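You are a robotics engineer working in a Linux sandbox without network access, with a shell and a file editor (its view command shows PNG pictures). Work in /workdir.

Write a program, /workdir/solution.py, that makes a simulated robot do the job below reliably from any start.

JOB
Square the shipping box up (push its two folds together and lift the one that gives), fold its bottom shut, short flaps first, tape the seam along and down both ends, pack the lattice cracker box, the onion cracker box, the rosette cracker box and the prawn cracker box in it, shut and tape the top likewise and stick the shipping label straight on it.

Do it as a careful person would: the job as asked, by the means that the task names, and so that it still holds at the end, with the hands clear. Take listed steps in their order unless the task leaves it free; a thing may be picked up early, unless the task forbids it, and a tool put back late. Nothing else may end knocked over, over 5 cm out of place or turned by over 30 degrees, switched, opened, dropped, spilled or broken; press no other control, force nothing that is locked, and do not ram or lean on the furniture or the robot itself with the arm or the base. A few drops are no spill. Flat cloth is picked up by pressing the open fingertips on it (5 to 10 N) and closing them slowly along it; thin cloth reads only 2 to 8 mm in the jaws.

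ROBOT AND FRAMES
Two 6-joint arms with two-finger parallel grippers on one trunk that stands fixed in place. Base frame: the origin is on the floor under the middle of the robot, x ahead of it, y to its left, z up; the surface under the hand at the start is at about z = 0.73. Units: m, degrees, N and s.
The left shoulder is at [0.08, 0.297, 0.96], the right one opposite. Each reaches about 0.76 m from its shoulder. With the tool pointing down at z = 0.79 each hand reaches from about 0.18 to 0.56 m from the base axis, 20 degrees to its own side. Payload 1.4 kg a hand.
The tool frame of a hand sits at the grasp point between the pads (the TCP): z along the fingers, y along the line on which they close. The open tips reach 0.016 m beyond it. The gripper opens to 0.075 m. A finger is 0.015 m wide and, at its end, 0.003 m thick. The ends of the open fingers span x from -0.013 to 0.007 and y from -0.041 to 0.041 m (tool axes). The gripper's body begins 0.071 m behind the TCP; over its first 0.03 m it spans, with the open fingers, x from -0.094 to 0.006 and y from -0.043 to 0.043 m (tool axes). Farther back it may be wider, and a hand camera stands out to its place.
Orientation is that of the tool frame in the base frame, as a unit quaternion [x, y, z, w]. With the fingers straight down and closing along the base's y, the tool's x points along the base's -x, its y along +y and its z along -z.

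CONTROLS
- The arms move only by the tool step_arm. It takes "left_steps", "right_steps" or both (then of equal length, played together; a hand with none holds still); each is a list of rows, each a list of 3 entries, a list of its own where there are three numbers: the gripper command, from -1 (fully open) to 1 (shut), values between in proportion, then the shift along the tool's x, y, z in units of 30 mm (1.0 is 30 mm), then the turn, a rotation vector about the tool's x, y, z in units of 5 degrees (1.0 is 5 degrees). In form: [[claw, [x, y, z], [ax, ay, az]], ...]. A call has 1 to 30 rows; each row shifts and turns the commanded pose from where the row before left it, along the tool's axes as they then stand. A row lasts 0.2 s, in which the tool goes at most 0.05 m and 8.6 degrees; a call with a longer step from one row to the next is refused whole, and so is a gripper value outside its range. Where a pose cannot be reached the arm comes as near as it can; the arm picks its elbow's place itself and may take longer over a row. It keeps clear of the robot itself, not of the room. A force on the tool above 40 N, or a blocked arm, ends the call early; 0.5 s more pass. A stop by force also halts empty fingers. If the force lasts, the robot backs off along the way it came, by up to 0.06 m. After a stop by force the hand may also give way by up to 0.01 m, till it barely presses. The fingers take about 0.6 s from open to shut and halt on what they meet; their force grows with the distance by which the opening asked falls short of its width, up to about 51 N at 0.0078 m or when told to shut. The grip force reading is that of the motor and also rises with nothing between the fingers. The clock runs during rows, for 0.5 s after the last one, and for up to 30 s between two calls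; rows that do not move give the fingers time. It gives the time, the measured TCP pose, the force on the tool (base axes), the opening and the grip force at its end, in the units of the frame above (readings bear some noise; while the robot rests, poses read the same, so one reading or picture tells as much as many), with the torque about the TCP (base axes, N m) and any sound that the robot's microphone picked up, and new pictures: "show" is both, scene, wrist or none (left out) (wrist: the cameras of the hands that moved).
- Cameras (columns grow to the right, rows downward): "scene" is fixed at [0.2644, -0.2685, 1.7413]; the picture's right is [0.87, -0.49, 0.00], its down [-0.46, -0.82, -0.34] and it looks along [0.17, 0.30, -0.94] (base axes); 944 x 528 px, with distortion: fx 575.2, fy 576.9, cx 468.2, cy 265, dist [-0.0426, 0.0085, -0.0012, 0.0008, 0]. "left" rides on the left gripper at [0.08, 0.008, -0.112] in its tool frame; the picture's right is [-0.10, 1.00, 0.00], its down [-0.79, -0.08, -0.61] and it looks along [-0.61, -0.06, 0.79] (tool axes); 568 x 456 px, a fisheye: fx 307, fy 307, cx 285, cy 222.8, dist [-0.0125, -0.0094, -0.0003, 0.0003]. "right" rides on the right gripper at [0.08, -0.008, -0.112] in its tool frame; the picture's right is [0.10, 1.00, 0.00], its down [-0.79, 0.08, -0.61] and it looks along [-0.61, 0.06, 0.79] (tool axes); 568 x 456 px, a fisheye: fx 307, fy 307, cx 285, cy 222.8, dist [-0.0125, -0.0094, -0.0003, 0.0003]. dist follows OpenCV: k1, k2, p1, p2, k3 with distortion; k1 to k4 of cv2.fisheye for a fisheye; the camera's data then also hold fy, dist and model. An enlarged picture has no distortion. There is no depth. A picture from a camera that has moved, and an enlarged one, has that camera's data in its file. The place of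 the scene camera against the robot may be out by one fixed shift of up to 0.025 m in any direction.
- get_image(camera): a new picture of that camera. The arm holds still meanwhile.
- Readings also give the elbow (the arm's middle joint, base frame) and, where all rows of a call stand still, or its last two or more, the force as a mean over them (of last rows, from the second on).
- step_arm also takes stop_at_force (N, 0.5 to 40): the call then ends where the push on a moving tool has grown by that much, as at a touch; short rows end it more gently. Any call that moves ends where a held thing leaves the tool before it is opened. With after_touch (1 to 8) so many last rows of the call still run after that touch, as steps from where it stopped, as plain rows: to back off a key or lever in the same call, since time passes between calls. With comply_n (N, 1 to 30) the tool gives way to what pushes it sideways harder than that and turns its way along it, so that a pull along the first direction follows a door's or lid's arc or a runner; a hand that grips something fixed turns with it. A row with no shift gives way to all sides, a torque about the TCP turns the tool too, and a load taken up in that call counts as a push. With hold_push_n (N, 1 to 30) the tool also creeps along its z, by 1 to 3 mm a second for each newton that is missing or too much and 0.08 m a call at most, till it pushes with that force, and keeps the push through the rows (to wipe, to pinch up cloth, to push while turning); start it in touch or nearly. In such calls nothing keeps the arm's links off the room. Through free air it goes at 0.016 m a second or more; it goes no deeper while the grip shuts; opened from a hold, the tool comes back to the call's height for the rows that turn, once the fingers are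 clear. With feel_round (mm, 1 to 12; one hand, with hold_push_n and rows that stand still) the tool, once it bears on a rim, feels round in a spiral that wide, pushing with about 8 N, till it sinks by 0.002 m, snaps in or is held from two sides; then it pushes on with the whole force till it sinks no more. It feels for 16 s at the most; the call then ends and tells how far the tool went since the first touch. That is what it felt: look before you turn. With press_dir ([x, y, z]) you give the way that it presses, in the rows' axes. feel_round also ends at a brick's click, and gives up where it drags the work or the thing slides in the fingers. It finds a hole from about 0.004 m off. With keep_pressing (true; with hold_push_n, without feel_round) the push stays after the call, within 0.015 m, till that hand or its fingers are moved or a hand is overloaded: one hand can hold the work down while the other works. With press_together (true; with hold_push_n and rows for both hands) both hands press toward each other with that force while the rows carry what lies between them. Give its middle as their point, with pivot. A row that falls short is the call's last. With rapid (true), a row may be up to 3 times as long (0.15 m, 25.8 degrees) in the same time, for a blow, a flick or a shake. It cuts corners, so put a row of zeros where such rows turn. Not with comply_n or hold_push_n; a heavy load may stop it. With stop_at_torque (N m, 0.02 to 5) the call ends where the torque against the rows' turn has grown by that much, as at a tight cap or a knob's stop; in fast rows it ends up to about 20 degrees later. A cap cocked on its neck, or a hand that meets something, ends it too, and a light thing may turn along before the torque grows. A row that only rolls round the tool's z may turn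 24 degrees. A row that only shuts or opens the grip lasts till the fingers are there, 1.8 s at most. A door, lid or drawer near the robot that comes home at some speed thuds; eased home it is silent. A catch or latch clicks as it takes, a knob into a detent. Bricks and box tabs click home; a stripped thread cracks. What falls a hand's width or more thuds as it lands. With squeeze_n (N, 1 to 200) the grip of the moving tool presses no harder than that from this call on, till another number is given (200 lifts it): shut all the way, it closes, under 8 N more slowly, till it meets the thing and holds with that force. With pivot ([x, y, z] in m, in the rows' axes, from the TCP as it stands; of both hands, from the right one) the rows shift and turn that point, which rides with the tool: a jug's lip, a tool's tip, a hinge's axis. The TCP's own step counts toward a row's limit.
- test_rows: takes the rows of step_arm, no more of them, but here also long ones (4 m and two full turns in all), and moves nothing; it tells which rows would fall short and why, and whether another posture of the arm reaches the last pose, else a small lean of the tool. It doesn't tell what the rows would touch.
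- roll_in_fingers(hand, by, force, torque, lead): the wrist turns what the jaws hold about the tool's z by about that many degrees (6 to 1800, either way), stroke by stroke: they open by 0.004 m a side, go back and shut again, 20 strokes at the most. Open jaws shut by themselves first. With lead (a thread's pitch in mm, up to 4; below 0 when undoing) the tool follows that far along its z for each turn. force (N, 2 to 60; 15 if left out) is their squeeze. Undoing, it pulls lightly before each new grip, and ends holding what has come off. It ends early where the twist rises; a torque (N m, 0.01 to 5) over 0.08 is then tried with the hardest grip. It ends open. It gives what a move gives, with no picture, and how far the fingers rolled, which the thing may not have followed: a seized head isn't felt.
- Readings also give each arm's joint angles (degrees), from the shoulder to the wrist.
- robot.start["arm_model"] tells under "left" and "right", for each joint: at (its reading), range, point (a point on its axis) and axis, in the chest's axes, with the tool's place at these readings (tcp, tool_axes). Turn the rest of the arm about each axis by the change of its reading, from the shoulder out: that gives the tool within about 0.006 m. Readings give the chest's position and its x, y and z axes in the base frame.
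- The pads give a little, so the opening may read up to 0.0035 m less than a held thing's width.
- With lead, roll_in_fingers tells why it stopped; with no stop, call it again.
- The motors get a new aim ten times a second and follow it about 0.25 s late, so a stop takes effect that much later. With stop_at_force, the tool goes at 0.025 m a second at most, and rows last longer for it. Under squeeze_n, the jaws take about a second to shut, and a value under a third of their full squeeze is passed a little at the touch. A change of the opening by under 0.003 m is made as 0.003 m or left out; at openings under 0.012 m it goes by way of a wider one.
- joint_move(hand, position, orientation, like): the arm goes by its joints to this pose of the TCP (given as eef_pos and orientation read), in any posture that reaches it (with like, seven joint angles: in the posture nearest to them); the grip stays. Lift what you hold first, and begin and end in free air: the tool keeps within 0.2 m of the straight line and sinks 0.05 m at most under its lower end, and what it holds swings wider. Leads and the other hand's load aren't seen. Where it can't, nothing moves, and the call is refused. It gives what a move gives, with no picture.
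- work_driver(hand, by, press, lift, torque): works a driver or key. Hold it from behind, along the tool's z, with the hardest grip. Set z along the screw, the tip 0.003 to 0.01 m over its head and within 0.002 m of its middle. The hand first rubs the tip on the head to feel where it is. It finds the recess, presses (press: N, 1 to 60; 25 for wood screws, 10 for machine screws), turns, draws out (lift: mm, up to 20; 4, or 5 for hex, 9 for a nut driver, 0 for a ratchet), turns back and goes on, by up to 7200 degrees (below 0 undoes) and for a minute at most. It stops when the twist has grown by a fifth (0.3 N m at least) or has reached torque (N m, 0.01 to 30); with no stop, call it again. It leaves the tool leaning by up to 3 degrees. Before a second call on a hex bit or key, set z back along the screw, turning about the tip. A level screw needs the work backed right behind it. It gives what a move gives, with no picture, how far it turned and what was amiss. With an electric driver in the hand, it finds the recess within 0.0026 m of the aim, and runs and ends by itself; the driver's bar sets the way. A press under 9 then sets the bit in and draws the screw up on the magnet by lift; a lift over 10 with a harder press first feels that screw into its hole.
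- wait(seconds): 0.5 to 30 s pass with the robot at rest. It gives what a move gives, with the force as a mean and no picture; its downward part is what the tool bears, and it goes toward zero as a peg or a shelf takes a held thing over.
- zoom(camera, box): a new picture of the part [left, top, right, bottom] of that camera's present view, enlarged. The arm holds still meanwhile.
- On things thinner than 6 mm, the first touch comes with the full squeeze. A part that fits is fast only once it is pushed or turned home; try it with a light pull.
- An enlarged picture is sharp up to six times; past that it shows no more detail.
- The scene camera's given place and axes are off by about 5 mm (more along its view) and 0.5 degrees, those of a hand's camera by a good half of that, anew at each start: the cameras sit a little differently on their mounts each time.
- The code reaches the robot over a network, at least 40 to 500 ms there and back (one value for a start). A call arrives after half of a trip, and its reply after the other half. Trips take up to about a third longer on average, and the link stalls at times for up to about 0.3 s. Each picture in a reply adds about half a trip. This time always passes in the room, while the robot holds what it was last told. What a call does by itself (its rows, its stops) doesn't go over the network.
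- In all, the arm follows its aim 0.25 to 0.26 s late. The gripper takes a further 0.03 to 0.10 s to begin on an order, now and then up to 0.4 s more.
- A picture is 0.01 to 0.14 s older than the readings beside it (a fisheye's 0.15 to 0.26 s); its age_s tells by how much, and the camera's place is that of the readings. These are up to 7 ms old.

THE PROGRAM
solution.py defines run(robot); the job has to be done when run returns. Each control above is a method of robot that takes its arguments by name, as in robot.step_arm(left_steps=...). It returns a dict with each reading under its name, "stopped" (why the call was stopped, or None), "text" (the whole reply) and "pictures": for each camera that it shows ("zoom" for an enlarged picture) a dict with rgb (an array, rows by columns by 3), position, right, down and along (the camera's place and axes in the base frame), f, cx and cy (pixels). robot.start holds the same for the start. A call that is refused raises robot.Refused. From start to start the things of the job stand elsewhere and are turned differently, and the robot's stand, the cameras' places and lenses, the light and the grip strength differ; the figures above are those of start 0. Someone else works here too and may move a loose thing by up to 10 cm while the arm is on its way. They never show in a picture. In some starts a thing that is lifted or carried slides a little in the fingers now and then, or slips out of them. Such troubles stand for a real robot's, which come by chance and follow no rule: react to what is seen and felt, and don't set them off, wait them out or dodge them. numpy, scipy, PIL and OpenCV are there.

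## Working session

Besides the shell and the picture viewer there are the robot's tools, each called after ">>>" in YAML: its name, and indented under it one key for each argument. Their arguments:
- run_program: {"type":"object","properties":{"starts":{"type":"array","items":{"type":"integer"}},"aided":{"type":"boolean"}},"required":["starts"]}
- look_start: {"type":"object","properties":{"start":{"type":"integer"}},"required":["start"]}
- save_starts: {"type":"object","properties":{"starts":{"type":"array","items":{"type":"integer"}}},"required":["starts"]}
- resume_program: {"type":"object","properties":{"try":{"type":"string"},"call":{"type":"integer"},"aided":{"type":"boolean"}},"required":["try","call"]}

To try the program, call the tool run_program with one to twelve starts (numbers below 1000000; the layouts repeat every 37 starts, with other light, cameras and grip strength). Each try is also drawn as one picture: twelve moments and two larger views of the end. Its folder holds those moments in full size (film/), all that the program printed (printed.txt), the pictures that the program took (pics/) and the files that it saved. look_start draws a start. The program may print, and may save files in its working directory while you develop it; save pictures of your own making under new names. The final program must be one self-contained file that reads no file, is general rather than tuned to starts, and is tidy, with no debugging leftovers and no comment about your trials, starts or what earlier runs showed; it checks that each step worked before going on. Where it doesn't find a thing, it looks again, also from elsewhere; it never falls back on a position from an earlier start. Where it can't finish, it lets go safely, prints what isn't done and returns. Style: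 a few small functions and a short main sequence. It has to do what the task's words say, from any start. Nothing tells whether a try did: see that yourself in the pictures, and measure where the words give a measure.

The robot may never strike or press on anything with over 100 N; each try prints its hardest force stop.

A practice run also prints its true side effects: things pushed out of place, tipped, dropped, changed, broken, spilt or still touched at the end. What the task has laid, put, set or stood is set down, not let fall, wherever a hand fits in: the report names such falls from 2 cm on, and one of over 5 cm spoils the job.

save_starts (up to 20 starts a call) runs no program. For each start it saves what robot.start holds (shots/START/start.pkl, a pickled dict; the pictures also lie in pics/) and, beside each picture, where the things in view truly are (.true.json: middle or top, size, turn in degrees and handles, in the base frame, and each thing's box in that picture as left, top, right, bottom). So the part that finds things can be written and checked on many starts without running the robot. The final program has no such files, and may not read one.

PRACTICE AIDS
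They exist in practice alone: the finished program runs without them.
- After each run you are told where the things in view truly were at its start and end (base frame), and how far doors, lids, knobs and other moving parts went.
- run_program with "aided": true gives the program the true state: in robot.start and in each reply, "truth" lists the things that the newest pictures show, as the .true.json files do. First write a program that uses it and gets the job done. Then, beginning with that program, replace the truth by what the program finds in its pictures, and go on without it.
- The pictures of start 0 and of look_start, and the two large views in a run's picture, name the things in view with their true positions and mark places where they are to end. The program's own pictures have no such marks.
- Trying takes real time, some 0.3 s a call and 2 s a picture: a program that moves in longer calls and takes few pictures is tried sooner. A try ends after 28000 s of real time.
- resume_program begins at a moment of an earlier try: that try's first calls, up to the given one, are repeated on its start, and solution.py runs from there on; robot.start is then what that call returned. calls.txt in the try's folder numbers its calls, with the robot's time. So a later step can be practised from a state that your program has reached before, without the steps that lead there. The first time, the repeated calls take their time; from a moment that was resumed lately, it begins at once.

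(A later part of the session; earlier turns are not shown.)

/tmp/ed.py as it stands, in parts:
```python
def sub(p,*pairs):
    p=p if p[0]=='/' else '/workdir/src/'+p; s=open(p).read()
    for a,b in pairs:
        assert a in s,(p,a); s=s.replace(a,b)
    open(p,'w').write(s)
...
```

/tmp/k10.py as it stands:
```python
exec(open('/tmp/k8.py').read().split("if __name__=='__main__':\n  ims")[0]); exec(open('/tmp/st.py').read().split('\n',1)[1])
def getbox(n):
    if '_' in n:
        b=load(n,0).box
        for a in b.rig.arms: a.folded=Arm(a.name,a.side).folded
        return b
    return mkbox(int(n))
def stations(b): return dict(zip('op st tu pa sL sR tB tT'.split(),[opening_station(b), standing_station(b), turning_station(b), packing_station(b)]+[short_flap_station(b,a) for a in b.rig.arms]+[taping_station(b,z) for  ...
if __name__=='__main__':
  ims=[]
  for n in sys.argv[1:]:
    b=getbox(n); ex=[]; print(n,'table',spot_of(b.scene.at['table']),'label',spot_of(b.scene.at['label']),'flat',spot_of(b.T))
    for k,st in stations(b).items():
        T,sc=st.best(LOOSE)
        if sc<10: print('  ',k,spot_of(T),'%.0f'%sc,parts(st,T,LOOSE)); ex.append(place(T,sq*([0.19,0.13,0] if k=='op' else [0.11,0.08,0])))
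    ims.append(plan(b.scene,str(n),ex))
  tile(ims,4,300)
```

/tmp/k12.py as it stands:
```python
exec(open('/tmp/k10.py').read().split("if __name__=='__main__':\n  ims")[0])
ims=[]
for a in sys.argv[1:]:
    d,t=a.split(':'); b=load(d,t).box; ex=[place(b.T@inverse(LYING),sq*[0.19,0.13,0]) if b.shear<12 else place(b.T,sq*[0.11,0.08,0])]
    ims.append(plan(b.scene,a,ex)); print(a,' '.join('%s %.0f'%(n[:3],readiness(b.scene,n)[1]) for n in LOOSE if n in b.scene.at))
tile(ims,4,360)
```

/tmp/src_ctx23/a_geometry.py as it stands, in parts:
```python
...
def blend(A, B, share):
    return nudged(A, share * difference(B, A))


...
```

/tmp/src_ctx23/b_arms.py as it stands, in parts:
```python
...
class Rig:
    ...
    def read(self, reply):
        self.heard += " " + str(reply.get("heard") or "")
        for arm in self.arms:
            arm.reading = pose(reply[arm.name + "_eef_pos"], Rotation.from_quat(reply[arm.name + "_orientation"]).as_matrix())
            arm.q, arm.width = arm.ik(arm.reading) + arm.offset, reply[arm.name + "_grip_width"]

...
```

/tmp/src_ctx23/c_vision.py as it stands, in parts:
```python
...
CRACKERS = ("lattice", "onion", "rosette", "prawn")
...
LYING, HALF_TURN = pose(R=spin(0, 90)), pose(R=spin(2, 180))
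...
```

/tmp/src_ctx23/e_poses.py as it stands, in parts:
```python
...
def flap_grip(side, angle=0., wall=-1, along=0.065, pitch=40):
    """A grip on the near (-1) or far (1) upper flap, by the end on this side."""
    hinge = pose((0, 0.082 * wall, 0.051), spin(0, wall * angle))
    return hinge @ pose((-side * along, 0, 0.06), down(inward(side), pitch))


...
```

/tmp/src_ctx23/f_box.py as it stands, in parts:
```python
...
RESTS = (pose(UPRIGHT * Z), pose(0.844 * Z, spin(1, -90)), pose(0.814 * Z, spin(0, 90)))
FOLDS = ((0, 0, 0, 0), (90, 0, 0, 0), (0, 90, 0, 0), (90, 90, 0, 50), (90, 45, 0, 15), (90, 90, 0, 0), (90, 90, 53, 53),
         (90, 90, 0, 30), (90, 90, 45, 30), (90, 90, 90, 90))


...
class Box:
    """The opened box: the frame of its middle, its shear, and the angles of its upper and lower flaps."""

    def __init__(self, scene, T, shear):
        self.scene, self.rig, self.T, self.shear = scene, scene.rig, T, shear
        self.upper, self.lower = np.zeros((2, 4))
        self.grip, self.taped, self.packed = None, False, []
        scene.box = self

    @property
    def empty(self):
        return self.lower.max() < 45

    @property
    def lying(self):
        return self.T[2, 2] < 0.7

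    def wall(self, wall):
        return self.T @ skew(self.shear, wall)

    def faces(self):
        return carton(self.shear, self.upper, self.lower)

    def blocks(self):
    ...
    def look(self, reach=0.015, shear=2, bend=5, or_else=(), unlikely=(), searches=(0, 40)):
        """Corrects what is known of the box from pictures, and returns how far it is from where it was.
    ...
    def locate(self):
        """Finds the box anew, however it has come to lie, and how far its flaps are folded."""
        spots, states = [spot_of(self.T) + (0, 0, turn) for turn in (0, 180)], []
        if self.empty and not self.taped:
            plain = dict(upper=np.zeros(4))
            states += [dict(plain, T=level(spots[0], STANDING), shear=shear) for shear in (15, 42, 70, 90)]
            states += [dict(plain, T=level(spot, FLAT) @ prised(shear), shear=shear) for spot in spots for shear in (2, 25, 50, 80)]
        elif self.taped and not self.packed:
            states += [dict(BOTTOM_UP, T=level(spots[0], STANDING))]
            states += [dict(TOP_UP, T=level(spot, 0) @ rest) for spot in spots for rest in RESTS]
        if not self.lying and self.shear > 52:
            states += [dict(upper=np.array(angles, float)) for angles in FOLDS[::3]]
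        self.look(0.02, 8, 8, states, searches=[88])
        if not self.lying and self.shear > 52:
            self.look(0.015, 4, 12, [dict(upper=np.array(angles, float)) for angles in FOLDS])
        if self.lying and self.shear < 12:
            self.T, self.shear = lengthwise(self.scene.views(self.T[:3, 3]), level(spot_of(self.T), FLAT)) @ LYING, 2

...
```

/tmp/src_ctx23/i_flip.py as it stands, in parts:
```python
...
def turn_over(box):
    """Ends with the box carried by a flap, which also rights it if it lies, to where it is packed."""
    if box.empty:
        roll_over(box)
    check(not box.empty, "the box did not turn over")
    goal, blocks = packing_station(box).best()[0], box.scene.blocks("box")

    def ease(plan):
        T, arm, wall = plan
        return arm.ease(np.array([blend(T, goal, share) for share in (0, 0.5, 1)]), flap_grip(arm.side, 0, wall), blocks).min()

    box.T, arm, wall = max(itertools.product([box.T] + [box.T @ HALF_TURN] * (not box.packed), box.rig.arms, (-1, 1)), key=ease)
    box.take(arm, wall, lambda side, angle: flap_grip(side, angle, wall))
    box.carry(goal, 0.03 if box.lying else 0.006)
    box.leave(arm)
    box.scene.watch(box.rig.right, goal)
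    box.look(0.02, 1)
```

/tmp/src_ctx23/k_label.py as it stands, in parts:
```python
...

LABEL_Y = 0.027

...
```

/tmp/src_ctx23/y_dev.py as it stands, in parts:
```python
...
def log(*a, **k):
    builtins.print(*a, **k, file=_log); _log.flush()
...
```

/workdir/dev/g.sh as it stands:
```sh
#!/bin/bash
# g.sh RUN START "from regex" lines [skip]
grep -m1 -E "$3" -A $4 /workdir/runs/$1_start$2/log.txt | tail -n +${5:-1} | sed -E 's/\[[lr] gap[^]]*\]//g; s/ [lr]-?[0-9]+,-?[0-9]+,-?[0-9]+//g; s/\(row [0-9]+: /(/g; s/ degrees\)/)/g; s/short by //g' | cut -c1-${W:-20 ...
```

```bash
cd /workdir && python3 - <<'E'
exec(open('/tmp/ed.py').read())
sub('k_label.py',("LABEL_Y = 0.027","LABEL_Y = 0.036"))
sub('i_flip.py',('''        return arm.ease(np.array([blend(T, goal, share) for share in (0, 0.5, 1)]), flap_grip(arm.side, 0, wall), blocks).min()
''','''        return min(12, *arm.ease(np.array([blend(T, goal, share) for share in (0, 0.5, 1)]), flap_grip(arm.side, 0, wall), blocks))
'''),('''itertools.product([box.T] + [box.T @ HALF_TURN] * (not box.packed), box.rig.arms''','''itertools.product([box.T @ HALF_TURN] * (not box.packed) + [box.T], box.rig.arms'''))
sub('f_box.py',('''        if not self.lying and self.shear > 52:
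            states += [dict(upper=np.array(angles, float)) for angles in FOLDS[::3]]
        self.look(0.02, 8, 8, states, searches=[88])
        if not self.lying and self.shear > 52:
            self.look(0.015, 4, 12, [dict(upper=np.array(angles, float)) for angles in FOLDS])
''','''        self.look(0.02, 8, 8, states + FOLDS[::3] * self.closing, searches=[88])
        if self.closing:
            self.look(0.015, 4, 12, FOLDS)
'''),('''FOLDS = ((0, 0, 0, 0), (90, 0, 0, 0), (0, 90, 0, 0), (90, 90, 0, 50), (90, 45, 0, 15), (90, 90, 0, 0), (90, 90, 53, 53),
         (90, 90, 0, 30), (90, 90, 45, 30), (90, 90, 90, 90))
''','''FOLDS = [dict(upper=np.array(angles, float)) for angles in (
    (0, 0, 0, 0), (90, 0, 0, 0), (0, 90, 0, 0), (90, 90, 0, 50), (90, 45, 0, 15), (90, 90, 0, 0), (90, 90, 53, 53),
    (90, 90, 0, 30), (90, 90, 45, 30), (90, 90, 90, 90))]
'''),('''    def wall(self, wall):
''','''    @property
    def closing(self):
        """Whether the work has got to the flaps that are on top."""
        return not self.lying and self.shear > 52 and (not self.taped or len(self.packed) == len(CRACKERS))

    def wall(self, wall):
'''))
E
grep -n "re\.\|import re" src/[a-x]_*.py | grep -v -E "[a-z]re\." ; grep -n "vars(box).update(state)\|self.upper\[" src/f_box.py | head; dev/b.sh 14
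```

```text
src/a_geometry.py:8:import re
118:                vars(box).update(state)
147:            return self.wall(wall) @ grip(arm.side, self.upper[FAR if wall > 0 else NEAR])
169:        held = arm.pose @ inverse(grip(arm.side, self.upper[flap]))
170:        for stage in np.linspace(self.upper[flap], angle, int(abs(angle - self.upper[flap]) / 20 + 1.6))[1:]:
172:            self.upper[flap] = stage
```

```bash
cd /workdir && sed -i '/^import re$/d' src/a_geometry.py && sed -i 's/^import os,sys,glob/import re,os,sys,glob/' /tmp/h2.py && dev/b.sh 14
```

```text
(no output)
```

>>> run_program:
  starts: [154,157,170,176,179,182,184,148,149,150]
  aided: true

```text
start 154: the program ran to its end; ended at 744 s after 426 calls; force stops 0; side effects: none; picture: runs/136_start154/film.png
truly, at the start (base frame, m): lattice cracker box middle [0.333, 0.018, 0.749], turned -116.0 degrees; shipping box inside top [0.32, -0.213, 0.813], turned -164.0 degrees; onion cracker box middle [0.468, 0.074, 0.749], turned -124.0 degrees; rosette cracker box middle [0.457, -0.051, 0.749], turned -135.0 degrees; prawn cracker box middle [0.656, -0.026, 0.749], turned 165.0 degrees; shipping label middle [0.562, -0.119, 0.805], turned -130.0 degrees; shipping box left wall middle [0.361, -0.247, 0.738], turned to 2.0 degrees (shut 90.0, open 0.0); shipping box left bottom flap middle [0.338, -0.163, 0.738], turned to 0.0 degrees (shut 90.0, open 0.0); shipping box front bottom flap middle [0.308, -0.168, 0.732], turned to 0.0 degrees (shut 90.0, open 0.0); shipping box left top flap middle [0.385, -0.332, 0.738], turned to 0.0 degrees (shut 90.0, open 0.0); shipping box front top flap middle [0.357, -0.344, 0.732], turned to 0.0 degrees (shut 90.0, open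 0.0); shipping box back wall middle [0.178, -0.299, 0.741], turned to 178.0 degrees (shut 90.0, open 0.0); shipping box back bottom flap middle [0.154, -0.211, 0.741], turned to 0.0 degrees (shut 90.0, open 0.0); shipping box back top flap middle [0.203, -0.387, 0.741], turned to 0.0 degrees (shut 90.0, open 0.0); shipping box right bottom flap middle [0.126, -0.223, 0.735], turned to -0.0 degrees (shut 90.0, open 0.0); label feeder middle [0.582, -0.136, 0.767], turned -130.0 degrees
truly, at the end (base frame, m): lattice cracker box middle [0.489, 0.145, 0.757], turned 22.0 degrees; shipping box inside top [0.403, -0.161, 0.813], turned -129.0 degrees; onion cracker box middle [0.559, 0.192, 0.749], turned -32.0 degrees; rosette cracker box middle [0.603, 0.087, 0.749], turned 153.0 degrees; prawn cracker box middle [0.506, 0.062, 0.749], turned 146.0 degrees; shipping label middle [0.616, -0.082, 0.805], turned -144.0 degrees; shipping box back bottom flap middle [0.273, -0.247, 0.795], turned to 0.4 degrees (shut 90.0, open 0.0); shipping box back wall middle [0.344, -0.304, 0.795], turned to 158.1 degrees (shut 90.0, open 0.0); shipping box left bottom flap middle [0.392, -0.106, 0.765], turned to 1.1 degrees (shut 90.0, open 0.0); shipping box right bottom flap middle [0.253, -0.278, 0.762], turned to -0.0 degrees (shut 90.0, open 0.0); shipping box front bottom flap middle [0.366, -0.131, 0.732], turned to 0.1 degrees (shut 90.0, open 0.0); shipping box left wall middle [0.46, -0.16, 0.765], turned to 21.9 degrees (shut 90.0, open 0.0); shipping box right wall middle [0.321, -0.333, 0.762], turned to 21.9 degrees (shut 90.0, open 0.0); shipping box back top flap middle [0.415, -0.362, 0.795], turned to 0.4 degrees (shut 90.0, open 0.0); shipping box left top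 flap middle [0.528, -0.215, 0.765], turned to 0.3 degrees (shut 90.0, open 0.0); shipping box right top flap middle [0.389, -0.387, 0.762], turned to -0.0 degrees (shut 90.0, open 0.0)
truly, parts that move: shipping box left wall turns from 90 (shut) to 0 (open) degrees: 2 at the start, 2 to 31.6 on the way, 21.9 at the end; shipping box left bottom flap turns from 90 (shut) to 0 (open) degrees: 0 at the start, -0.3 to 1.4 on the way, 1.1 at the end; shipping box front bottom flap turns from 90 (shut) to 0 (open) degrees: 0 at the start, 0 to 0.6 on the way, 0.1 at the end; shipping box left top flap turns from 90 (shut) to 0 (open) degrees: 0 at the start, 0 to 0.4 on the way, 0.3 at the end; shipping box front top flap turns from 90 (shut) to 0 (open) degrees: 0 at the start, -0.2 to 0.1 on the way, 0.1 at the end; shipping box back wall turns from 90 (shut) to 0 (open) degrees: 178 at the start, 148.4 to 178 on the way, 158.1 at the end; shipping box back bottom flap turns from 90 (shut) to 0 (open) degrees: 0 at the start, 0 to 6.9 on the way, 0.4 at the end; shipping box back top flap turns from 90 (shut) to 0 (open) degrees: 0 at the start, 0 to 0.4 on the way, 0.4 at the end

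start 157: the program ran to its end; ended at 4935 s after 2268 calls; force stops 0; side effects: none; picture: runs/136_start157/film.png
truly, at the start (base frame, m): shipping box middle [0.46, -0.169, 0.732], turned -108.0 degrees; lattice cracker box middle [0.551, 0.015, 0.749], turned -160.0 degrees; shipping box inside top [0.417, -0.156, 0.813], turned -108.0 degrees; onion cracker box middle [0.649, 0.267, 0.749], turned 136.0 degrees; rosette cracker box middle [0.613, 0.101, 0.749], turned -60.0 degrees; prawn cracker box middle [0.752, 0.114, 0.749], turned -6.0 degrees; shipping label middle [0.718, -0.053, 0.805], turned -123.0 degrees; shipping box front bottom flap middle [0.373, -0.141, 0.732], turned to 0.0 degrees (shut 90.0, open 0.0); shipping box left bottom flap middle [0.386, -0.114, 0.738], turned to 0.0 degrees (shut 90.0, open 0.0); shipping box back bottom flap middle [0.324, -0.293, 0.741], turned to 0.0 degrees (shut 90.0, open 0.0); shipping box left wall middle [0.469, -0.141, 0.738], turned to 2.0 degrees (shut 90.0, open 0.0); shipping box back wall middle [0.411, -0.321, 0.741], turned to 178.0 degrees (shut 90.0, open 0.0); shipping box left top flap middle [0.552, -0.167, 0.738], turned to 0.0 degrees (shut 90.0, open 0.0); shipping box front top flap middle [0.547, -0.197, 0.732], turned to 0.0 degrees (shut 90.0, open 0.0); shipping box back top flap middle [0.498, -0.349, 0.741], turned to 0.0 degrees (shut 90.0, open 0.0); red tape gun middle [0.248, -0.459, 0.759], turned -22.0 degrees
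truly, at the end (base frame, m): lattice cracker box middle [0.473, -0.106, 0.794], turned 100.0 degrees; shipping box inside top [0.434, -0.059, 0.738], turned -82.0 degrees; onion cracker box middle [0.49, -0.105, 0.756], turned 99.0 degrees; rosette cracker box middle [0.411, -0.121, 0.756], turned -80.0 degrees; prawn cracker box middle [0.678, 0.202, 0.757], turned -144.0 degrees; shipping label middle [0.718, -0.053, 0.805], turned -123.0 degrees; label feeder middle [0.739, -0.068, 0.767], turned -123.0 degrees; shipping box left top flap middle [0.418, 0.055, 0.87], turned to -0.6 degrees (shut 90.0, open 0.0); shipping box front top flap middle [0.516, -0.047, 0.874], turned to -1.4 degrees (shut 90.0, open 0.0); shipping box left wall middle [0.417, 0.054, 0.782], turned to 92.0 degrees (shut 90.0, open 0.0); shipping box left bottom flap middle [0.422, 0.014, 0.736], turned to 89.7 degrees (shut 90.0, open 0.0); shipping box front bottom flap middle [0.474, -0.053, 0.732], turned to 89.9 degrees (shut 90.0, open 0.0); red tape gun middle [0.12, -0.576, 0.759], turned -32.0 degrees; shipping box back bottom flap middle [0.392, -0.059, 0.732], turned to 89.9 degrees (shut 90.0, open 0.0); shipping box right bottom flap middle [0.445, -0.127, 0.736], turned to 89.7 degrees (shut 90.0, open 0.0); shipping box back top flap middle [0.353, -0.065, 0.874], turned to 1.4 degrees (shut 90.0, open 0.0)
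truly, parts that move: shipping box front bottom flap turns from 90 (shut) to 0 (open) degrees: 0 at the start, -3.4 to 90.3 on the way, 89.9 at the end; shipping box left bottom flap turns from 90 (shut) to 0 (open) degrees: 0 at the start, 0 to 166.7 on the way, 89.7 at the end; shipping box back bottom flap turns from 90 (shut) to 0 (open) degrees: 0 at the start, -4.8 to 90.3 on the way, 89.9 at the end; shipping box left wall turns from 90 (shut) to 0 (open) degrees: 2 at the start, 2 to 110.4 on the way, 92 at the end; shipping box back wall turns from 90 (shut) to 0 (open) degrees: 178 at the start, 69.6 to 178 on the way, 88 at the end; shipping box left top flap turns from 90 (shut) to 0 (open) degrees: 0 at the start, -1 to 0 on the way, -0.6 at the end; shipping box front top flap turns from 90 (shut) to 0 (open) degrees: 0 at the start, -4.7 to 11.9 on the way, -1.4 at the end; shipping box back top flap turns from 90 (shut) to 0 (open) degrees: 0 at the start, -2 to 2.1 on the way, 1.4 at the end

start 170: the program ran to its end; ended at 1512 s after 816 calls; force stops 1, the hardest at 40 N; side effects: none; picture: runs/136_start170/film.png
truly, at the start (base frame, m): shipping box middle [0.422, -0.126, 0.732], turned -110.0 degrees; lattice cracker box middle [0.483, 0.084, 0.749], turned 109.0 degrees; shipping box inside top [0.38, -0.111, 0.813], turned -110.0 degrees; onion cracker box middle [0.65, 0.254, 0.749], turned -69.0 degrees; rosette cracker box middle [0.61, 0.033, 0.749], turned -117.0 degrees; prawn cracker box middle [0.703, 0.107, 0.749], turned 103.0 degrees; shipping label middle [0.696, -0.087, 0.805], turned -138.0 degrees; shipping box left bottom flap middle [0.35, -0.068, 0.738], turned to 0.0 degrees (shut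 90.0, open 0.0); shipping box front bottom flap middle [0.336, -0.095, 0.732], turned to 0.0 degrees (shut 90.0, open 0.0); shipping box left wall middle [0.432, -0.098, 0.738], turned to 2.0 degrees (shut 90.0, open 0.0); shipping box back bottom flap middle [0.282, -0.246, 0.741], turned to 0.0 degrees (shut 90.0, open 0.0); shipping box back wall middle [0.368, -0.277, 0.741], turned to 178.0 degrees (shut 90.0, open 0.0); shipping box left top flap middle [0.514, -0.127, 0.738], turned to 0.0 degrees (shut 90.0, open 0.0); shipping box front top flap middle [0.508, -0.157, 0.732], turned to 0.0 degrees (shut 90.0, open 0.0); shipping box back top flap middle [0.454, -0.308, 0.741], turned to 0.0 degrees (shut 90.0, open 0.0); red tape gun middle [0.202, -0.379, 0.759], turned -45.0 degrees
truly, at the end (base frame, m): shipping box middle [0.473, -0.062, 0.782], turned -73.0 degrees; lattice cracker box middle [0.522, 0.037, 0.757], turned 116.0 degrees; shipping box inside top [0.394, -0.085, 0.738], turned -73.0 degrees; onion cracker box middle [0.452, -0.133, 0.756], turned -76.0 degrees; rosette cracker box middle [0.381, -0.15, 0.756], turned 110.0 degrees; prawn cracker box middle [0.763, 0.102, 0.749], turned 84.0 degrees; shipping label middle [0.696, -0.087, 0.805], turned -138.0 degrees; red tape gun middle [0.109, -0.582, 0.759], turned -32.0 degrees; shipping box left top flap middle [0.362, 0.025, 0.87], turned to -0.6 degrees (shut 90.0, open 0.0); shipping box left wall middle [0.362, 0.024, 0.782], turned to 91.7 degrees (shut 90.0, open 0.0); shipping box back top flap middle [0.314, -0.104, 0.874], turned to -1.0 degrees (shut 90.0, open 0.0)
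truly, parts that move: shipping box left bottom flap turns from 90 (shut) to 0 (open) degrees: 0 at the start, 0 to 167.6 on the way, 89.7 at the end; shipping box front bottom flap turns from 90 (shut) to 0 (open) degrees: 0 at the start, -3.9 to 90.3 on the way, 90 at the end; shipping box left wall turns from 90 (shut) to 0 (open) degrees: 2 at the start, 2 to 108.8 on the way, 91.7 at the end; shipping box back bottom flap turns from 90 (shut) to 0 (open) degrees: 0 at the start, -5.1 to 90.3 on the way, 89.9 at the end; shipping box back wall turns from 90 (shut) to 0 (open) degrees: 178 at the start, 71.2 to 178 on the way, 88.3 at the end; shipping box left top flap turns from 90 (shut) to 0 (open) degrees: 0 at the start, -0.8 to 0 on the way, -0.6 at the end; shipping box front top flap turns from 90 (shut) to 0 (open) degrees: 0 at the start, -3.8 to 4.7 on the way, 1.3 at the end; shipping box back top flap turns from 90 (shut) to 0 (open) degrees: 0 at the start, -4.7 to 1.9 on the way, -1 at the end

start 176: the program ran to its end; ended at 2023 s after 992 calls; force stops 1, the hardest at 40 N; side effects: none; picture: runs/136_start176/film.png
truly, at the start (base frame, m): lattice cracker box middle [0.485, -0.002, 0.749], turned -139.0 degrees; shipping box inside top [0.452, -0.198, 0.813], turned -157.0 degrees; onion cracker box middle [0.581, 0.117, 0.749], turned 26.0 degrees; rosette cracker box middle [0.609, -0.083, 0.749], turned -133.0 degrees; prawn cracker box middle [0.712, 0.082, 0.749], turned 128.0 degrees; shipping label middle [0.719, -0.138, 0.805], turned -101.0 degrees; shipping box back bottom flap middle [0.287, -0.217, 0.741], turned to 0.0 degrees (shut 90.0, open 0.0); shipping box back wall middle [0.322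, -0.301, 0.741], turned to 178.0 degrees (shut 90.0, open 0.0); shipping box front bottom flap middle [0.434, -0.155, 0.732], turned to 0.0 degrees (shut 90.0, open 0.0); shipping box right bottom flap middle [0.26, -0.232, 0.735], turned to -0.0 degrees (shut 90.0, open 0.0); shipping box left bottom flap middle [0.463, -0.147, 0.738], turned to 0.0 degrees (shut 90.0, open 0.0); shipping box left wall middle [0.497, -0.227, 0.738], turned to 2.0 degrees (shut 90.0, open 0.0); shipping box back top flap middle [0.358, -0.385, 0.741], turned to 0.0 degrees (shut 90.0, open 0.0); shipping box front top flap middle [0.505, -0.323, 0.732], turned to 0.0 degrees (shut 90.0, open 0.0); shipping box left top flap middle [0.531, -0.308, 0.738], turned to 0.0 degrees (shut 90.0, open 0.0); red tape gun middle [0.155, -0.478, 0.759], turned -41.0 degrees
truly, at the end (base frame, m): shipping box middle [0.401, -0.19, 0.782], turned 133.0 degrees; shipping label middle [0.491, -0.108, 0.836], turned -138.0 degrees; red tape gun middle [0.151, -0.537, 0.759], turned -25.0 degrees
truly, parts that move: shipping box back bottom flap turns from 90 (shut) to 0 (open) degrees: 0 at the start, -5.7 to 90.3 on the way, 89.9 at the end; shipping box back wall turns from 90 (shut) to 0 (open) degrees: 178 at the start, 67.7 to 178 on the way, 88.4 at the end; shipping box front bottom flap turns from 90 (shut) to 0 (open) degrees: 0 at the start, -4.3 to 90.3 on the way, 90 at the end; shipping box right bottom flap turns from 90 (shut) to 0 (open) degrees: -0 at the start, -0 to 149.4 on the way, 89.7 at the end; shipping box left bottom flap turns from 90 (shut) to 0 (open) degrees: 0 at the start, 0 to 165.9 on the way, 89.7 at the end; shipping box left wall turns from 90 (shut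) to 0 (open) degrees: 2 at the start, 2 to 112.3 on the way, 91.6 at the end; shipping box back top flap turns from 90 (shut) to 0 (open) degrees: 0 at the start, -7 to 90.3 on the way, 90.2 at the end; shipping box front top flap turns from 90 (shut) to 0 (open) degrees: 0 at the start, -5.8 to 90.3 on the way, 90.1 at the end

start 179: the program ran to its end; ended at 1250 s after 786 calls; force stops 0; side effects: none; picture: runs/136_start179/film.png
truly, at the start (base frame, m): shipping box middle [0.318, -0.192, 0.732], turned -131.0 degrees; lattice cracker box middle [0.444, 0.08, 0.749], turned -140.0 degrees; shipping box inside top [0.285, -0.162, 0.813], turned -131.0 degrees; onion cracker box middle [0.452, 0.215, 0.749], turned 143.0 degrees; rosette cracker box middle [0.418, -0.026, 0.749], turned -40.0 degrees; prawn cracker box middle [0.615, 0.13, 0.749], turned 49.0 degrees; shipping label middle [0.554, -0.097, 0.805], turned -130.0 degrees; shipping box left wall middle [0.338, -0.169, 0.738], turned to 2.0 degrees (shut 90.0, open 0.0); shipping box left bottom flap middle [0.272, -0.112, 0.738], turned to 0.0 degrees (shut 90.0, open 0.0); shipping box front bottom flap middle [0.249, -0.132, 0.732], turned to 0.0 degrees (shut 90.0, open 0.0); shipping box left top flap middle [0.404, -0.226, 0.738], turned to 0.0 degrees (shut 90.0, open 0.0); shipping box front top flap middle [0.387, -0.251, 0.732], turned to 0.0 degrees (shut 90.0, open 0.0); shipping box back wall middle [0.214, -0.313, 0.741], turned to 178.0 degrees (shut 90.0, open 0.0); shipping box back bottom flap middle [0.145, -0.253, 0.741], turned to 0.0 degrees (shut 90.0, open 0.0); shipping box back top flap middle [0.283, -0.372, 0.741], turned to 0.0 degrees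 (shut 90.0, open 0.0); label feeder middle [0.574, -0.113, 0.767], turned -130.0 degrees
truly, at the end (base frame, m): lattice cracker box middle [0.528, 0.274, 0.749], turned 150.0 degrees; shipping box inside top [0.425, 0.078, 0.813], turned 165.0 degrees; onion cracker box middle [0.436, 0.222, 0.749], turned 153.0 degrees; rosette cracker box middle [0.537, 0.169, 0.749], turned -14.0 degrees; prawn cracker box middle [0.618, 0.13, 0.749], turned 50.0 degrees; shipping label middle [0.557, -0.096, 0.805], turned -130.0 degrees; shipping box back bottom flap middle [0.283, 0.164, 0.741], turned to 0.0 degrees (shut 90.0, open 0.0); shipping box back top flap middle [0.236, -0.013, 0.741], turned to 0.3 degrees (shut 90.0, open 0.0); shipping box back wall middle [0.259, 0.076, 0.741], turned to 178.0 degrees (shut 90.0, open 0.0); shipping box front bottom flap middle [0.437, 0.123, 0.732], turned to 0.3 degrees (shut 90.0, open 0.0); shipping box left bottom flap middle [0.465, 0.112, 0.739], turned to -1.2 degrees (shut 90.0, open 0.0); shipping box front top flap middle [0.391, -0.053, 0.732], turned to 0.2 degrees (shut 90.0, open 0.0); shipping box left wall middle [0.443, 0.027, 0.738], turned to 2.0 degrees (shut 90.0, open 0.0); shipping box left top flap middle [0.421, -0.057, 0.739], turned to -0.2 degrees (shut 90.0, open 0.0); label feeder middle [0.577, -0.113, 0.767], turned -130.0 degrees
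truly, parts that move: shipping box left wall turns from 90 (shut) to 0 (open) degrees: 2 at the start, 2 to 2 on the way, 2 at the end; shipping box left bottom flap turns from 90 (shut) to 0 (open) degrees: 0 at the start, -1.2 to 0.4 on the way, -1.2 at the end; shipping box front bottom flap turns from 90 (shut) to 0 (open) degrees: 0 at the start, 0 to 0.3 on the way, 0.3 at the end; shipping box left top flap turns from 90 (shut) to 0 (open) degrees: 0 at the start, -1.2 to 0.3 on the way, -0.2 at the end; shipping box front top flap turns from 90 (shut) to 0 (open) degrees: 0 at the start, 0 to 0.2 on the way, 0.2 at the end; shipping box back wall turns from 90 (shut) to 0 (open) degrees: 178 at the start, 178 to 178 on the way, 178 at the end; shipping box back bottom flap turns from 90 (shut) to 0 (open) degrees: 0 at the start, 0 to 0 on the way, 0 at the end; shipping box back top flap turns from 90 (shut) to 0 (open) degrees: 0 at the start, 0 to 0.5 on the way, 0.3 at the end

start 182: the program ran to its end; ended at 2174 s after 1414 calls; force stops 1, the hardest at 40 N; side effects: none; picture: runs/136_start182/film.png
truly, at the start (base frame, m): lattice cracker box middle [0.489, 0.031, 0.749], turned -35.0 degrees; shipping box inside top [0.453, -0.197, 0.813], turned -151.0 degrees; onion cracker box middle [0.603, 0.109, 0.749], turned 78.0 degrees; rosette cracker box middle [0.587, -0.051, 0.749], turned -133.0 degrees; prawn cracker box middle [0.684, -0.001, 0.749], turned 160.0 degrees; shipping label middle [0.732, -0.115, 0.805], turned -138.0 degrees; shipping box back bottom flap middle [0.291, -0.232, 0.741], turned to 0.0 degrees (shut 90.0, open 0.0); shipping box right bottom flap middle [0.266, -0.25, 0.735],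 turned to -0.0 degrees (shut 90.0, open 0.0); shipping box back wall middle [0.334, -0.313, 0.741], turned to 178.0 degrees (shut 90.0, open 0.0); shipping box front bottom flap middle [0.431, -0.156, 0.732], turned to 0.0 degrees (shut 90.0, open 0.0); shipping box left bottom flap middle [0.459, -0.145, 0.738], turned to 0.0 degrees (shut 90.0, open 0.0); shipping box back top flap middle [0.378, -0.393, 0.741], turned to 0.0 degrees (shut 90.0, open 0.0); shipping box left wall middle [0.501, -0.222, 0.738], turned to 2.0 degrees (shut 90.0, open 0.0); shipping box front top flap middle [0.518, -0.316, 0.732], turned to 0.0 degrees (shut 90.0, open 0.0); shipping box left top flap middle [0.543, -0.299, 0.738], turned to 0.0 degrees (shut 90.0, open 0.0); red tape gun middle [0.156, -0.497, 0.759], turned -14.0 degrees
truly, at the end (base frame, m): shipping box middle [0.394, -0.165, 0.782], turned 137.0 degrees; shipping label middle [0.476, -0.076, 0.836], turned -133.0 degrees; red tape gun middle [0.16, -0.522, 0.759], turned -14.0 degrees; shipping box right top flap middle [0.399, -0.057, 0.829], turned to 90.0 degrees (shut 90.0, open 0.0); shipping box right wall middle [0.37, -0.029, 0.782], turned to 90.7 degrees (shut 90.0, open 0.0)
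truly, parts that move: shipping box back bottom flap turns from 90 (shut) to 0 (open) degrees: 0 at the start, -6 to 90.3 on the way, 90 at the end; shipping box right bottom flap turns from 90 (shut) to 0 (open) degrees: -0 at the start, -1.1 to 149.7 on the way, 89.7 at the end; shipping box back wall turns from 90 (shut) to 0 (open) degrees: 178 at the start, 71.5 to 178 on the way, 89.3 at the end; shipping box front bottom flap turns from 90 (shut) to 0 (open) degrees: 0 at the start, -4.4 to 90.3 on the way, 90 at the end; shipping box left bottom flap turns from 90 (shut) to 0 (open) degrees: 0 at the start, -0.3 to 168.6 on the way, 89.7 at the end; shipping box back top flap turns from 90 (shut) to 0 (open) degrees: 0 at the start, -1.6 to 90.3 on the way, 90.2 at the end; shipping box left wall turns from 90 (shut) to 0 (open) degrees: 2 at the start, 2 to 108.5 on the way, 90.7 at the end; shipping box front top flap turns from 90 (shut) to 0 (open) degrees: 0 at the start, -5.1 to 90.3 on the way, 90.1 at the end

start 184: the program ran to its end; ended at 1505 s after 962 calls; force stops 0; side effects: none; picture: runs/136_start184/film.png
truly, at the start (base frame, m): shipping box middle [0.35, -0.179, 0.732], turned -148.0 degrees; lattice cracker box middle [0.422, 0.118, 0.749], turned 161.0 degrees; shipping box inside top [0.326, -0.142, 0.813], turned -148.0 degrees; onion cracker box middle [0.655, 0.15, 0.749], turned -143.0 degrees; rosette cracker box middle [0.457, -0.016, 0.749], turned 134.0 degrees; prawn cracker box middle [0.589, 0.04, 0.749], turned 177.0 degrees; shipping label middle [0.68, -0.017, 0.805], turned -132.0 degrees; shipping box left wall middle [0.375, -0.163, 0.738], turned to 2.0 degrees (shut 90.0, open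 0.0); shipping box left top flap middle [0.422, -0.237, 0.738], turned to 0.0 degrees (shut 90.0, open 0.0); shipping box front top flap middle [0.399, -0.256, 0.732], turned to 0.0 degrees (shut 90.0, open 0.0); shipping box left bottom flap middle [0.328, -0.089, 0.738], turned to 0.0 degrees (shut 90.0, open 0.0); shipping box front bottom flap middle [0.301, -0.102, 0.732], turned to 0.0 degrees (shut 90.0, open 0.0); shipping box back wall middle [0.215, -0.265, 0.741], turned to 178.0 degrees (shut 90.0, open 0.0); shipping box back top flap middle [0.264, -0.342, 0.741], turned to 0.0 degrees (shut 90.0, open 0.0); shipping box back bottom flap middle [0.166, -0.188, 0.741], turned to 0.0 degrees (shut 90.0, open 0.0); leaflet middle [0.548, -0.359, 0.863], turned -146.0 degrees
truly, at the end (base frame, m): shipping box middle [0.45, 0.023, 0.782], turned -27.0 degrees; shipping label middle [0.429, -0.017, 0.836], turned -117.0 degrees; red tape gun middle [0.123, -0.506, 0.759], turned -13.0 degrees; shipping box left top flap middle [0.347, -0.018, 0.829], turned to 89.8 degrees (shut 90.0, open 0.0); shipping box left wall middle [0.311, 0.001, 0.782], turned to 91.6 degrees (shut 90.0, open 0.0); shipping box front top flap middle [0.431, -0.013, 0.833], turned to 90.1 degrees (shut 90.0, open 0.0)
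truly, parts that move: shipping box left wall turns from 90 (shut) to 0 (open) degrees: 2 at the start, 2 to 109.8 on the way, 91.6 at the end; shipping box left top flap turns from 90 (shut) to 0 (open) degrees: 0 at the start, -0.5 to 165 on the way, 89.8 at the end; shipping box front top flap turns from 90 (shut) to 0 (open) degrees: 0 at the start, -2.5 to 90.1 on the way, 90.1 at the end; shipping box left bottom flap turns from 90 (shut) to 0 (open) degrees: 0 at the start, 0 to 162.5 on the way, 89.7 at the end; shipping box front bottom flap turns from 90 (shut) to 0 (open) degrees: 0 at the start, -4.7 to 90.4 on the way, 90 at the end; shipping box back wall turns from 90 (shut) to 0 (open) degrees: 178 at the start, 70.2 to 178 on the way, 88.4 at the end; shipping box back top flap turns from 90 (shut) to 0 (open) degrees: 0 at the start, -7.5 to 90.3 on the way, 89.9 at the end; shipping box back bottom flap turns from 90 (shut) to 0 (open) degrees: 0 at the start, -5.3 to 90.3 on the way, 90 at the end

start 148: the program ran to its end; ended at 1275 s after 825 calls; force stops 0; side effects: none; picture: runs/136_start148/film.png
truly, at the start (base frame, m): shipping box middle [0.4, -0.038, 0.732], turned -90.0 degrees; lattice cracker box middle [0.329, 0.128, 0.749], turned 60.0 degrees; shipping box inside top [0.355, -0.038, 0.813], turned -90.0 degrees; onion cracker box middle [0.285, 0.36, 0.749], turned -170.0 degrees; rosette cracker box middle [0.394, 0.35, 0.749], turned -1.0 degrees; prawn cracker box middle [0.42, 0.261, 0.749], turned 22.0 degrees; shipping label middle [0.525, 0.212, 0.805], turned -90.0 degrees; shipping box left bottom flap middle [0.313, -0.008, 0.738], turned to 0.0 degrees (shut 90.0, open 0.0);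 shipping box front bottom flap middle [0.309, -0.038, 0.732], turned to 0.0 degrees (shut 90.0, open 0.0); shipping box left wall middle [0.4, -0.008, 0.738], turned to 2.0 degrees (shut 90.0, open 0.0); shipping box back bottom flap middle [0.309, -0.198, 0.741], turned to 0.0 degrees (shut 90.0, open 0.0); shipping box left top flap middle [0.487, -0.008, 0.738], turned to 0.0 degrees (shut 90.0, open 0.0); shipping box front top flap middle [0.491, -0.038, 0.732], turned to 0.0 degrees (shut 90.0, open 0.0); shipping box back wall middle [0.4, -0.198, 0.741], turned to 178.0 degrees (shut 90.0, open 0.0); shipping box back top flap middle [0.491, -0.198, 0.741], turned to 0.0 degrees (shut 90.0, open 0.0); label feeder middle [0.551, 0.212, 0.767], turned -90.0 degrees
truly, at the end (base frame, m): shipping box middle [0.523, -0.058, 0.782], turned -47.0 degrees; shipping label middle [0.485, -0.087, 0.835], turned -137.0 degrees; label feeder middle [0.551, 0.212, 0.767], turned -90.0 degrees; red tape gun middle [0.418, -0.432, 0.759], turned 10.0 degrees; shipping box left wall middle [0.385, -0.031, 0.782], turned to 91.8 degrees (shut 90.0, open 0.0)
truly, parts that move: shipping box left bottom flap turns from 90 (shut) to 0 (open) degrees: 0 at the start, 0 to 166.5 on the way, 89.7 at the end; shipping box front bottom flap turns from 90 (shut) to 0 (open) degrees: 0 at the start, -7.4 to 90.3 on the way, 90 at the end; shipping box left wall turns from 90 (shut) to 0 (open) degrees: 2 at the start, 2 to 113.8 on the way, 91.8 at the end; shipping box back bottom flap turns from 90 (shut) to 0 (open) degrees: 0 at the start, -5.1 to 90.3 on the way, 90 at the end; shipping box left top flap turns from 90 (shut) to 0 (open) degrees: 0 at the start, -1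 to 166.6 on the way, 90 at the end; shipping box front top flap turns from 90 (shut) to 0 (open) degrees: 0 at the start, -4.2 to 90.3 on the way, 90.3 at the end; shipping box back wall turns from 90 (shut) to 0 (open) degrees: 178 at the start, 66.2 to 178 on the way, 88.2 at the end; shipping box back top flap turns from 90 (shut) to 0 (open) degrees: 0 at the start, -7.2 to 90.3 on the way, 89.9 at the end

start 149: the program ran to its end; ended at 1494 s after 1034 calls; force stops 0; side effects: none; picture: runs/136_start149/film.png
truly, at the start (base frame, m): shipping box middle [0.327, -0.093, 0.732], turned -70.0 degrees; lattice cracker box middle [0.273, 0.194, 0.749], turned -102.0 degrees; shipping box inside top [0.285, -0.108, 0.813], turned -70.0 degrees; onion cracker box middle [0.317, 0.377, 0.749], turned 155.0 degrees; rosette cracker box middle [0.4, 0.124, 0.749], turned 132.0 degrees; prawn cracker box middle [0.57, 0.305, 0.749], turned -126.0 degrees; shipping label middle [0.514, 0.154, 0.805], turned -88.0 degrees; shipping box left wall middle [0.317, -0.064, 0.738], turned to 2.0 degrees (shut 90.0, open 0.0); shipping box left bottom flap middle [0.235, -0.094, 0.738], turned to 0.0 degrees (shut 90.0, open 0.0); shipping box front bottom flap middle [0.241, -0.124, 0.732], turned to 0.0 degrees (shut 90.0, open 0.0); shipping box left top flap middle [0.399, -0.035, 0.738], turned to 0.0 degrees (shut 90.0, open 0.0); shipping box front top flap middle [0.413, -0.062, 0.732], turned to 0.0 degrees (shut 90.0, open 0.0); label feeder middle [0.54, 0.155, 0.767], turned -88.0 degrees; shipping box back wall middle [0.381, -0.243, 0.741], turned to 178.0 degrees (shut 90.0, open 0.0); shipping box back bottom flap middle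 [0.295, -0.274, 0.741], turned to 0.0 degrees (shut 90.0, open 0.0); shipping box back top flap middle [0.467, -0.212, 0.741], turned to 0.0 degrees (shut 90.0, open 0.0)
truly, at the end (base frame, m): shipping box middle [0.481, -0.107, 0.782], turned -51.0 degrees; shipping label middle [0.442, -0.132, 0.836], turned -141.0 degrees; red tape gun middle [0.413, -0.409, 0.759], turned 17.0 degrees
truly, parts that move: shipping box left wall turns from 90 (shut) to 0 (open) degrees: 2 at the start, 2 to 95.4 on the way, 91.2 at the end; shipping box left bottom flap turns from 90 (shut) to 0 (open) degrees: 0 at the start, 0 to 164.8 on the way, 89.7 at the end; shipping box front bottom flap turns from 90 (shut) to 0 (open) degrees: 0 at the start, -3.1 to 90.3 on the way, 90 at the end; shipping box left top flap turns from 90 (shut) to 0 (open) degrees: 0 at the start, -0.9 to 168 on the way, 90 at the end; shipping box front top flap turns from 90 (shut) to 0 (open) degrees: 0 at the start, -4.4 to 90.3 on the way, 90.3 at the end; shipping box back wall turns from 90 (shut) to 0 (open) degrees: 178 at the start, 84.6 to 178 on the way, 88.8 at the end; shipping box back bottom flap turns from 90 (shut) to 0 (open) degrees: 0 at the start, -6.9 to 90.3 on the way, 90 at the end; shipping box back top flap turns from 90 (shut) to 0 (open) degrees: 0 at the start, -9 to 90.3 on the way, 90 at the end

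start 150: the program ran to its end; ended at 1193 s after 803 calls; force stops 0; side effects: none; picture: runs/136_start150/film.png
truly, at the start (base frame, m): lattice cracker box middle [0.39, 0.107, 0.749], turned -87.0 degrees; shipping box inside top [0.455, -0.088, 0.813], turned -90.0 degrees; onion cracker box middle [0.365, 0.262, 0.749], turned -58.0 degrees; rosette cracker box middle [0.534, 0.097, 0.749], turned 105.0 degrees; prawn cracker box middle [0.487, 0.32, 0.749], turned 146.0 degrees; shipping label middle [0.625, 0.162, 0.805], turned -90.0 degrees; shipping box left bottom flap middle [0.413, -0.058, 0.738], turned to 0.0 degrees (shut 90.0, open 0.0); shipping box front bottom flap middle [0.409, -0.088, 0.732], turned to 0.0 degrees (shut 90.0, open 0.0); shipping box left wall middle [0.5, -0.058, 0.738], turned to 2.0 degrees (shut 90.0, open 0.0); shipping box back bottom flap middle [0.409, -0.248, 0.741], turned to 0.0 degrees (shut 90.0, open 0.0); shipping box back wall middle [0.5, -0.248, 0.741], turned to 178.0 degrees (shut 90.0, open 0.0); label feeder middle [0.651, 0.162, 0.767], turned -90.0 degrees; shipping box left top flap middle [0.587, -0.058, 0.738], turned to 0.0 degrees (shut 90.0, open 0.0); shipping box front top flap middle [0.591, -0.088, 0.732], turned to 0.0 degrees (shut 90.0, open 0.0); shipping box back top flap middle [0.591, -0.248, 0.741], turned to 0.0 degrees (shut 90.0, open 0.0)
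truly, at the end (base frame, m): shipping box middle [0.542, -0.056, 0.782], turned -39.0 degrees; shipping label middle [0.512, -0.089, 0.836], turned -129.0 degrees
truly, parts that move: shipping box left bottom flap turns from 90 (shut) to 0 (open) degrees: 0 at the start, 0 to 168.3 on the way, 89.7 at the end; shipping box front bottom flap turns from 90 (shut) to 0 (open) degrees: 0 at the start, -2.6 to 90.3 on the way, 90 at the end; shipping box left wall turns from 90 (shut) to 0 (open) degrees: 2 at the start, 2 to 109.2 on the way, 91.7 at the end; shipping box back bottom flap turns from 90 (shut) to 0 (open) degrees: 0 at the start, -5.3 to 90.3 on the way, 90 at the end; shipping box back wall turns from 90 (shut) to 0 (open) degrees: 178 at the start, 70.8 to 178 on the way, 88.3 at the end; shipping box left top flap turns from 90 (shut) to 0 (open) degrees: 0 at the start, -1.1 to 168.1 on the way, 89.9 at the end; shipping box front top flap turns from 90 (shut) to 0 (open) degrees: 0 at the start, -4.8 to 90.3 on the way, 90.2 at the end; shipping box back top flap turns from 90 (shut) to 0 (open) degrees: 0 at the start, -4 to 90.3 on the way, 90 at the end
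```

```bash
cd /workdir && cat > dev/o.sh <<'E'
#!/bin/bash
# o.sh RUN: one line per start with its steps and troubles
for d in /workdir/runs/$1_start*; do echo -n "${d##*start}: "; grep -a -E -o '^== [0-9]+|Trouble: [a-zA-Z ]*|EXC.*|UNDONE|DONE|STOP [0-9]+|False' $d/log.txt | sed 's/== //; s/Trouble: /!/; s/False/F/' | tr '\n' '|' | sed -E 's/(F\|){4,}/F..|/g' | cut -c1-${W:-600}; echo; done
E
chmod +x dev/o.sh; dev/o.sh 136
```

```text
148: 0|1|2|3|4|5|6|7|F|8|9|10|STOP 746|11|12|13|14|99|DONE|

149: 0|F|1|2|3|4|5|6|STOP 508|STOP 522|7|F|STOP 727|8|9|10|11|12|13|14|99|DONE|

150: 0|1|2|3|4|5|6|7|8|9|10|11|12|13|14|99|DONE|

154: 0|F|F|1|2|!the left hand got no grip on the flap stand|52|102|!the left hand got no grip on the flap stand|152|202|!the left hand got no grip on the flap stand|252|302|!the left hand got no grip on the flap stand|352|402|!the left hand got no grip on the flap stand|452|

157: 0|F|1|2|3|4|5|6|7|F..|!the prawn cracker box could not be packed pack|57|106|107|F|!the prawn cracker box could not be packed pack|157|206|207|!the prawn cracker box could not be packed pack|257|306|307|!the prawn cracker box could not be packed pack|357|406|407|F|F|F|!the prawn cracker box could not be packed pack|457|

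170: 0|STOP 99|F|F|1|2|3|4|5|6|7|F..|!the lattice was not found pack take take|57|106|107|F..|!the lattice was not found pack take take|157|206|207|F..|!the lattice was not found pack take take|257|306|307|F..|!the lattice was not found pack take take|357|406|407|F..|!the lattice was not found pack take take|457|

176: 0|F|1|2|3|4|5|6|7|F..|8|9|10|11|STOP 938|12|13|14|99|DONE|

179: 0|F|F|F|1|!the box is not where it should be unfold slide look|51|101|STOP 244|!the left hand cannot reach far enough unfold prise transit|151|201|STOP 370|!the left hand cannot reach far enough unfold prise transit|251|301|STOP 515|STOP 592|STOP 593|STOP 594|STOP 595|!the left hand cannot reach far enough unfold prise transit|351|401|STOP 664|!the left hand cannot reach far enough unfold prise transit|451|

182: 0|F|STOP 130|F|F|1|!the flat box would not open unfold|51|101|2|3|4|5|6|7|F..|!the rosette cracker box could not be packed pack|57|106|107|F..|STOP 1053|F..|8|9|10|11|12|13|14|99|DONE|

184: 0|1|2|3|4|5|6|7|F|F|8|9|!the near flap did not go down fold|59|109|10|11|12|13|14|99|DONE|
```

```bash
cd /workdir && W=250 dev/g.sh 136 157 "^== 0" 10 | cut -c1-250; echo; W=250 dev/g.sh 136 157 "^== 7" 24 | sed -E 's/SHORT [0-9]+ [lr] \([^)]*\)?/SH/g'; python3 /tmp/k12.py 136_157:0 136_157:7 136_170:7 136_182:7 136_154:2 136_179:1
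```

```text
== 0 make_room #55 t=106 gun 18,1/2; gun 21,-1/2;
 #67 take r gun 8 gun 18,-2/2; w22 True
 #74 put gun (0.050,-0.550,-30) inhand 0 -17,0,-2 84 gun 17,-7/2; spot (0.440,-0.040,-80) 15 spot (0.440,-0.040,-80) 15
 #84 take l lat 7 lat 1,17/2; w54 True
 #91 put lat (0.675,0.175,150) lat -3,26/2; spot (0.440,-0.040,-80) 15 spot (0.440,-0.040,-80) 15
 #101 take l pra -6 pra -0,22/1; w56 True
 #110 put pra (0.550,0.175,60) pra -4,16/0; spot (0.440,-0.040,-80) 15 spot (0.440,-0.040,-80) 15
 #120 take l ros 4 ros 2,22/2; w75 False spot (0.440,-0.040,-80) 15
== 1 unfold #124 t=269 spot (0.440,-0.232,-113) 13
 #129 prise (0.445,-0.235,-106) mv1 2[-0,0,-0,0] 95 T2[0,-0,0,0] e9,10,-0/2 
 #142 prise (0.455,-0.203,-108) mv48 27[1,-0,-0,-0] 48/86 T24[0,-0,0,0] e8,14,3/1 

== 7 pack #488 t=882
 #488 take l oni 6 oni -7,21/1; w54 True
 #500 stow (0.433,-0.038,-80) mv3 88[-4,3,-1,3] 93 T88[0,-1,1,-1] e2,13,4/-179 
 #511 take l ros 3 ros 1,24/1; w54 True
 #524 stow (0.443,-0.038,-79) mv11 88[-5,3,-1,3] 93 T88[0,-1,1,-1] e1,13,4/-179 
 #536 take l lat 5 lat -4,26/2; w75 False
 #540 take l lat 8 lat -3,25/2; w54 True
 #553 stow (0.425,-0.043,-80) mv20 87[-5,3,-0,2] 82 T88[-1,-1,1,-1] e2,12,4/-179 
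 #565 take l pra 7 pra -3,16/1; w38 True
 #572 put pra (0.650,0.250,-150) pra -4,22/1;
 #582 take l pra 7 pra -7,23/0; w38 True
 #592 put pra (0.650,0.250,-150) pra -6,28/0;
 #600 take l pra 6 pra -8,20/1; w75 False
 #604 take l pra 7 pra -32,-4/4; w75 False
 #608 take l pra 7 pra -5,23/8; w75 False
 #611 take l pra 5 pra -7,25/2; w75 False
 #615 take l pra 7 pra -7,22/2; w38 True
 #622 put pra (0.650,0.250,-150) pra -5,28/-1;
 #631 take l pra 5 pra -10,21/1; w75 False
 #636 take l pra 7 pra -7,21/1; w38 True
 #643 put pra (0.650,0.250,-150) pra -6,28/0;
 #652 take l pra 5 pra -10,24/1; w75 False
 #657 take l pra 7 pra -7,21/1; w38 True
 #664 put pra (0.650,0.250,-150) pra -2,26/-8;
 #672 take l pra 7 pra -8,24/1; w75 False
136_157:0 gun -15 lat 8 oni 8 ros 5 pra -26
136_157:7 gun 8 lat 1 oni 6 ros 3 pra -96
136_170:7 gun 8 lat 5 oni 5 ros 5 pra -27
136_182:7 gun 8 lat 7 oni -2 ros -11 pra -24
136_154:2 gun 6 lat 8 oni 3 ros 2 pra 1
136_179:1 gun 8 lat 8 oni 8 ros 8 pra 5
```

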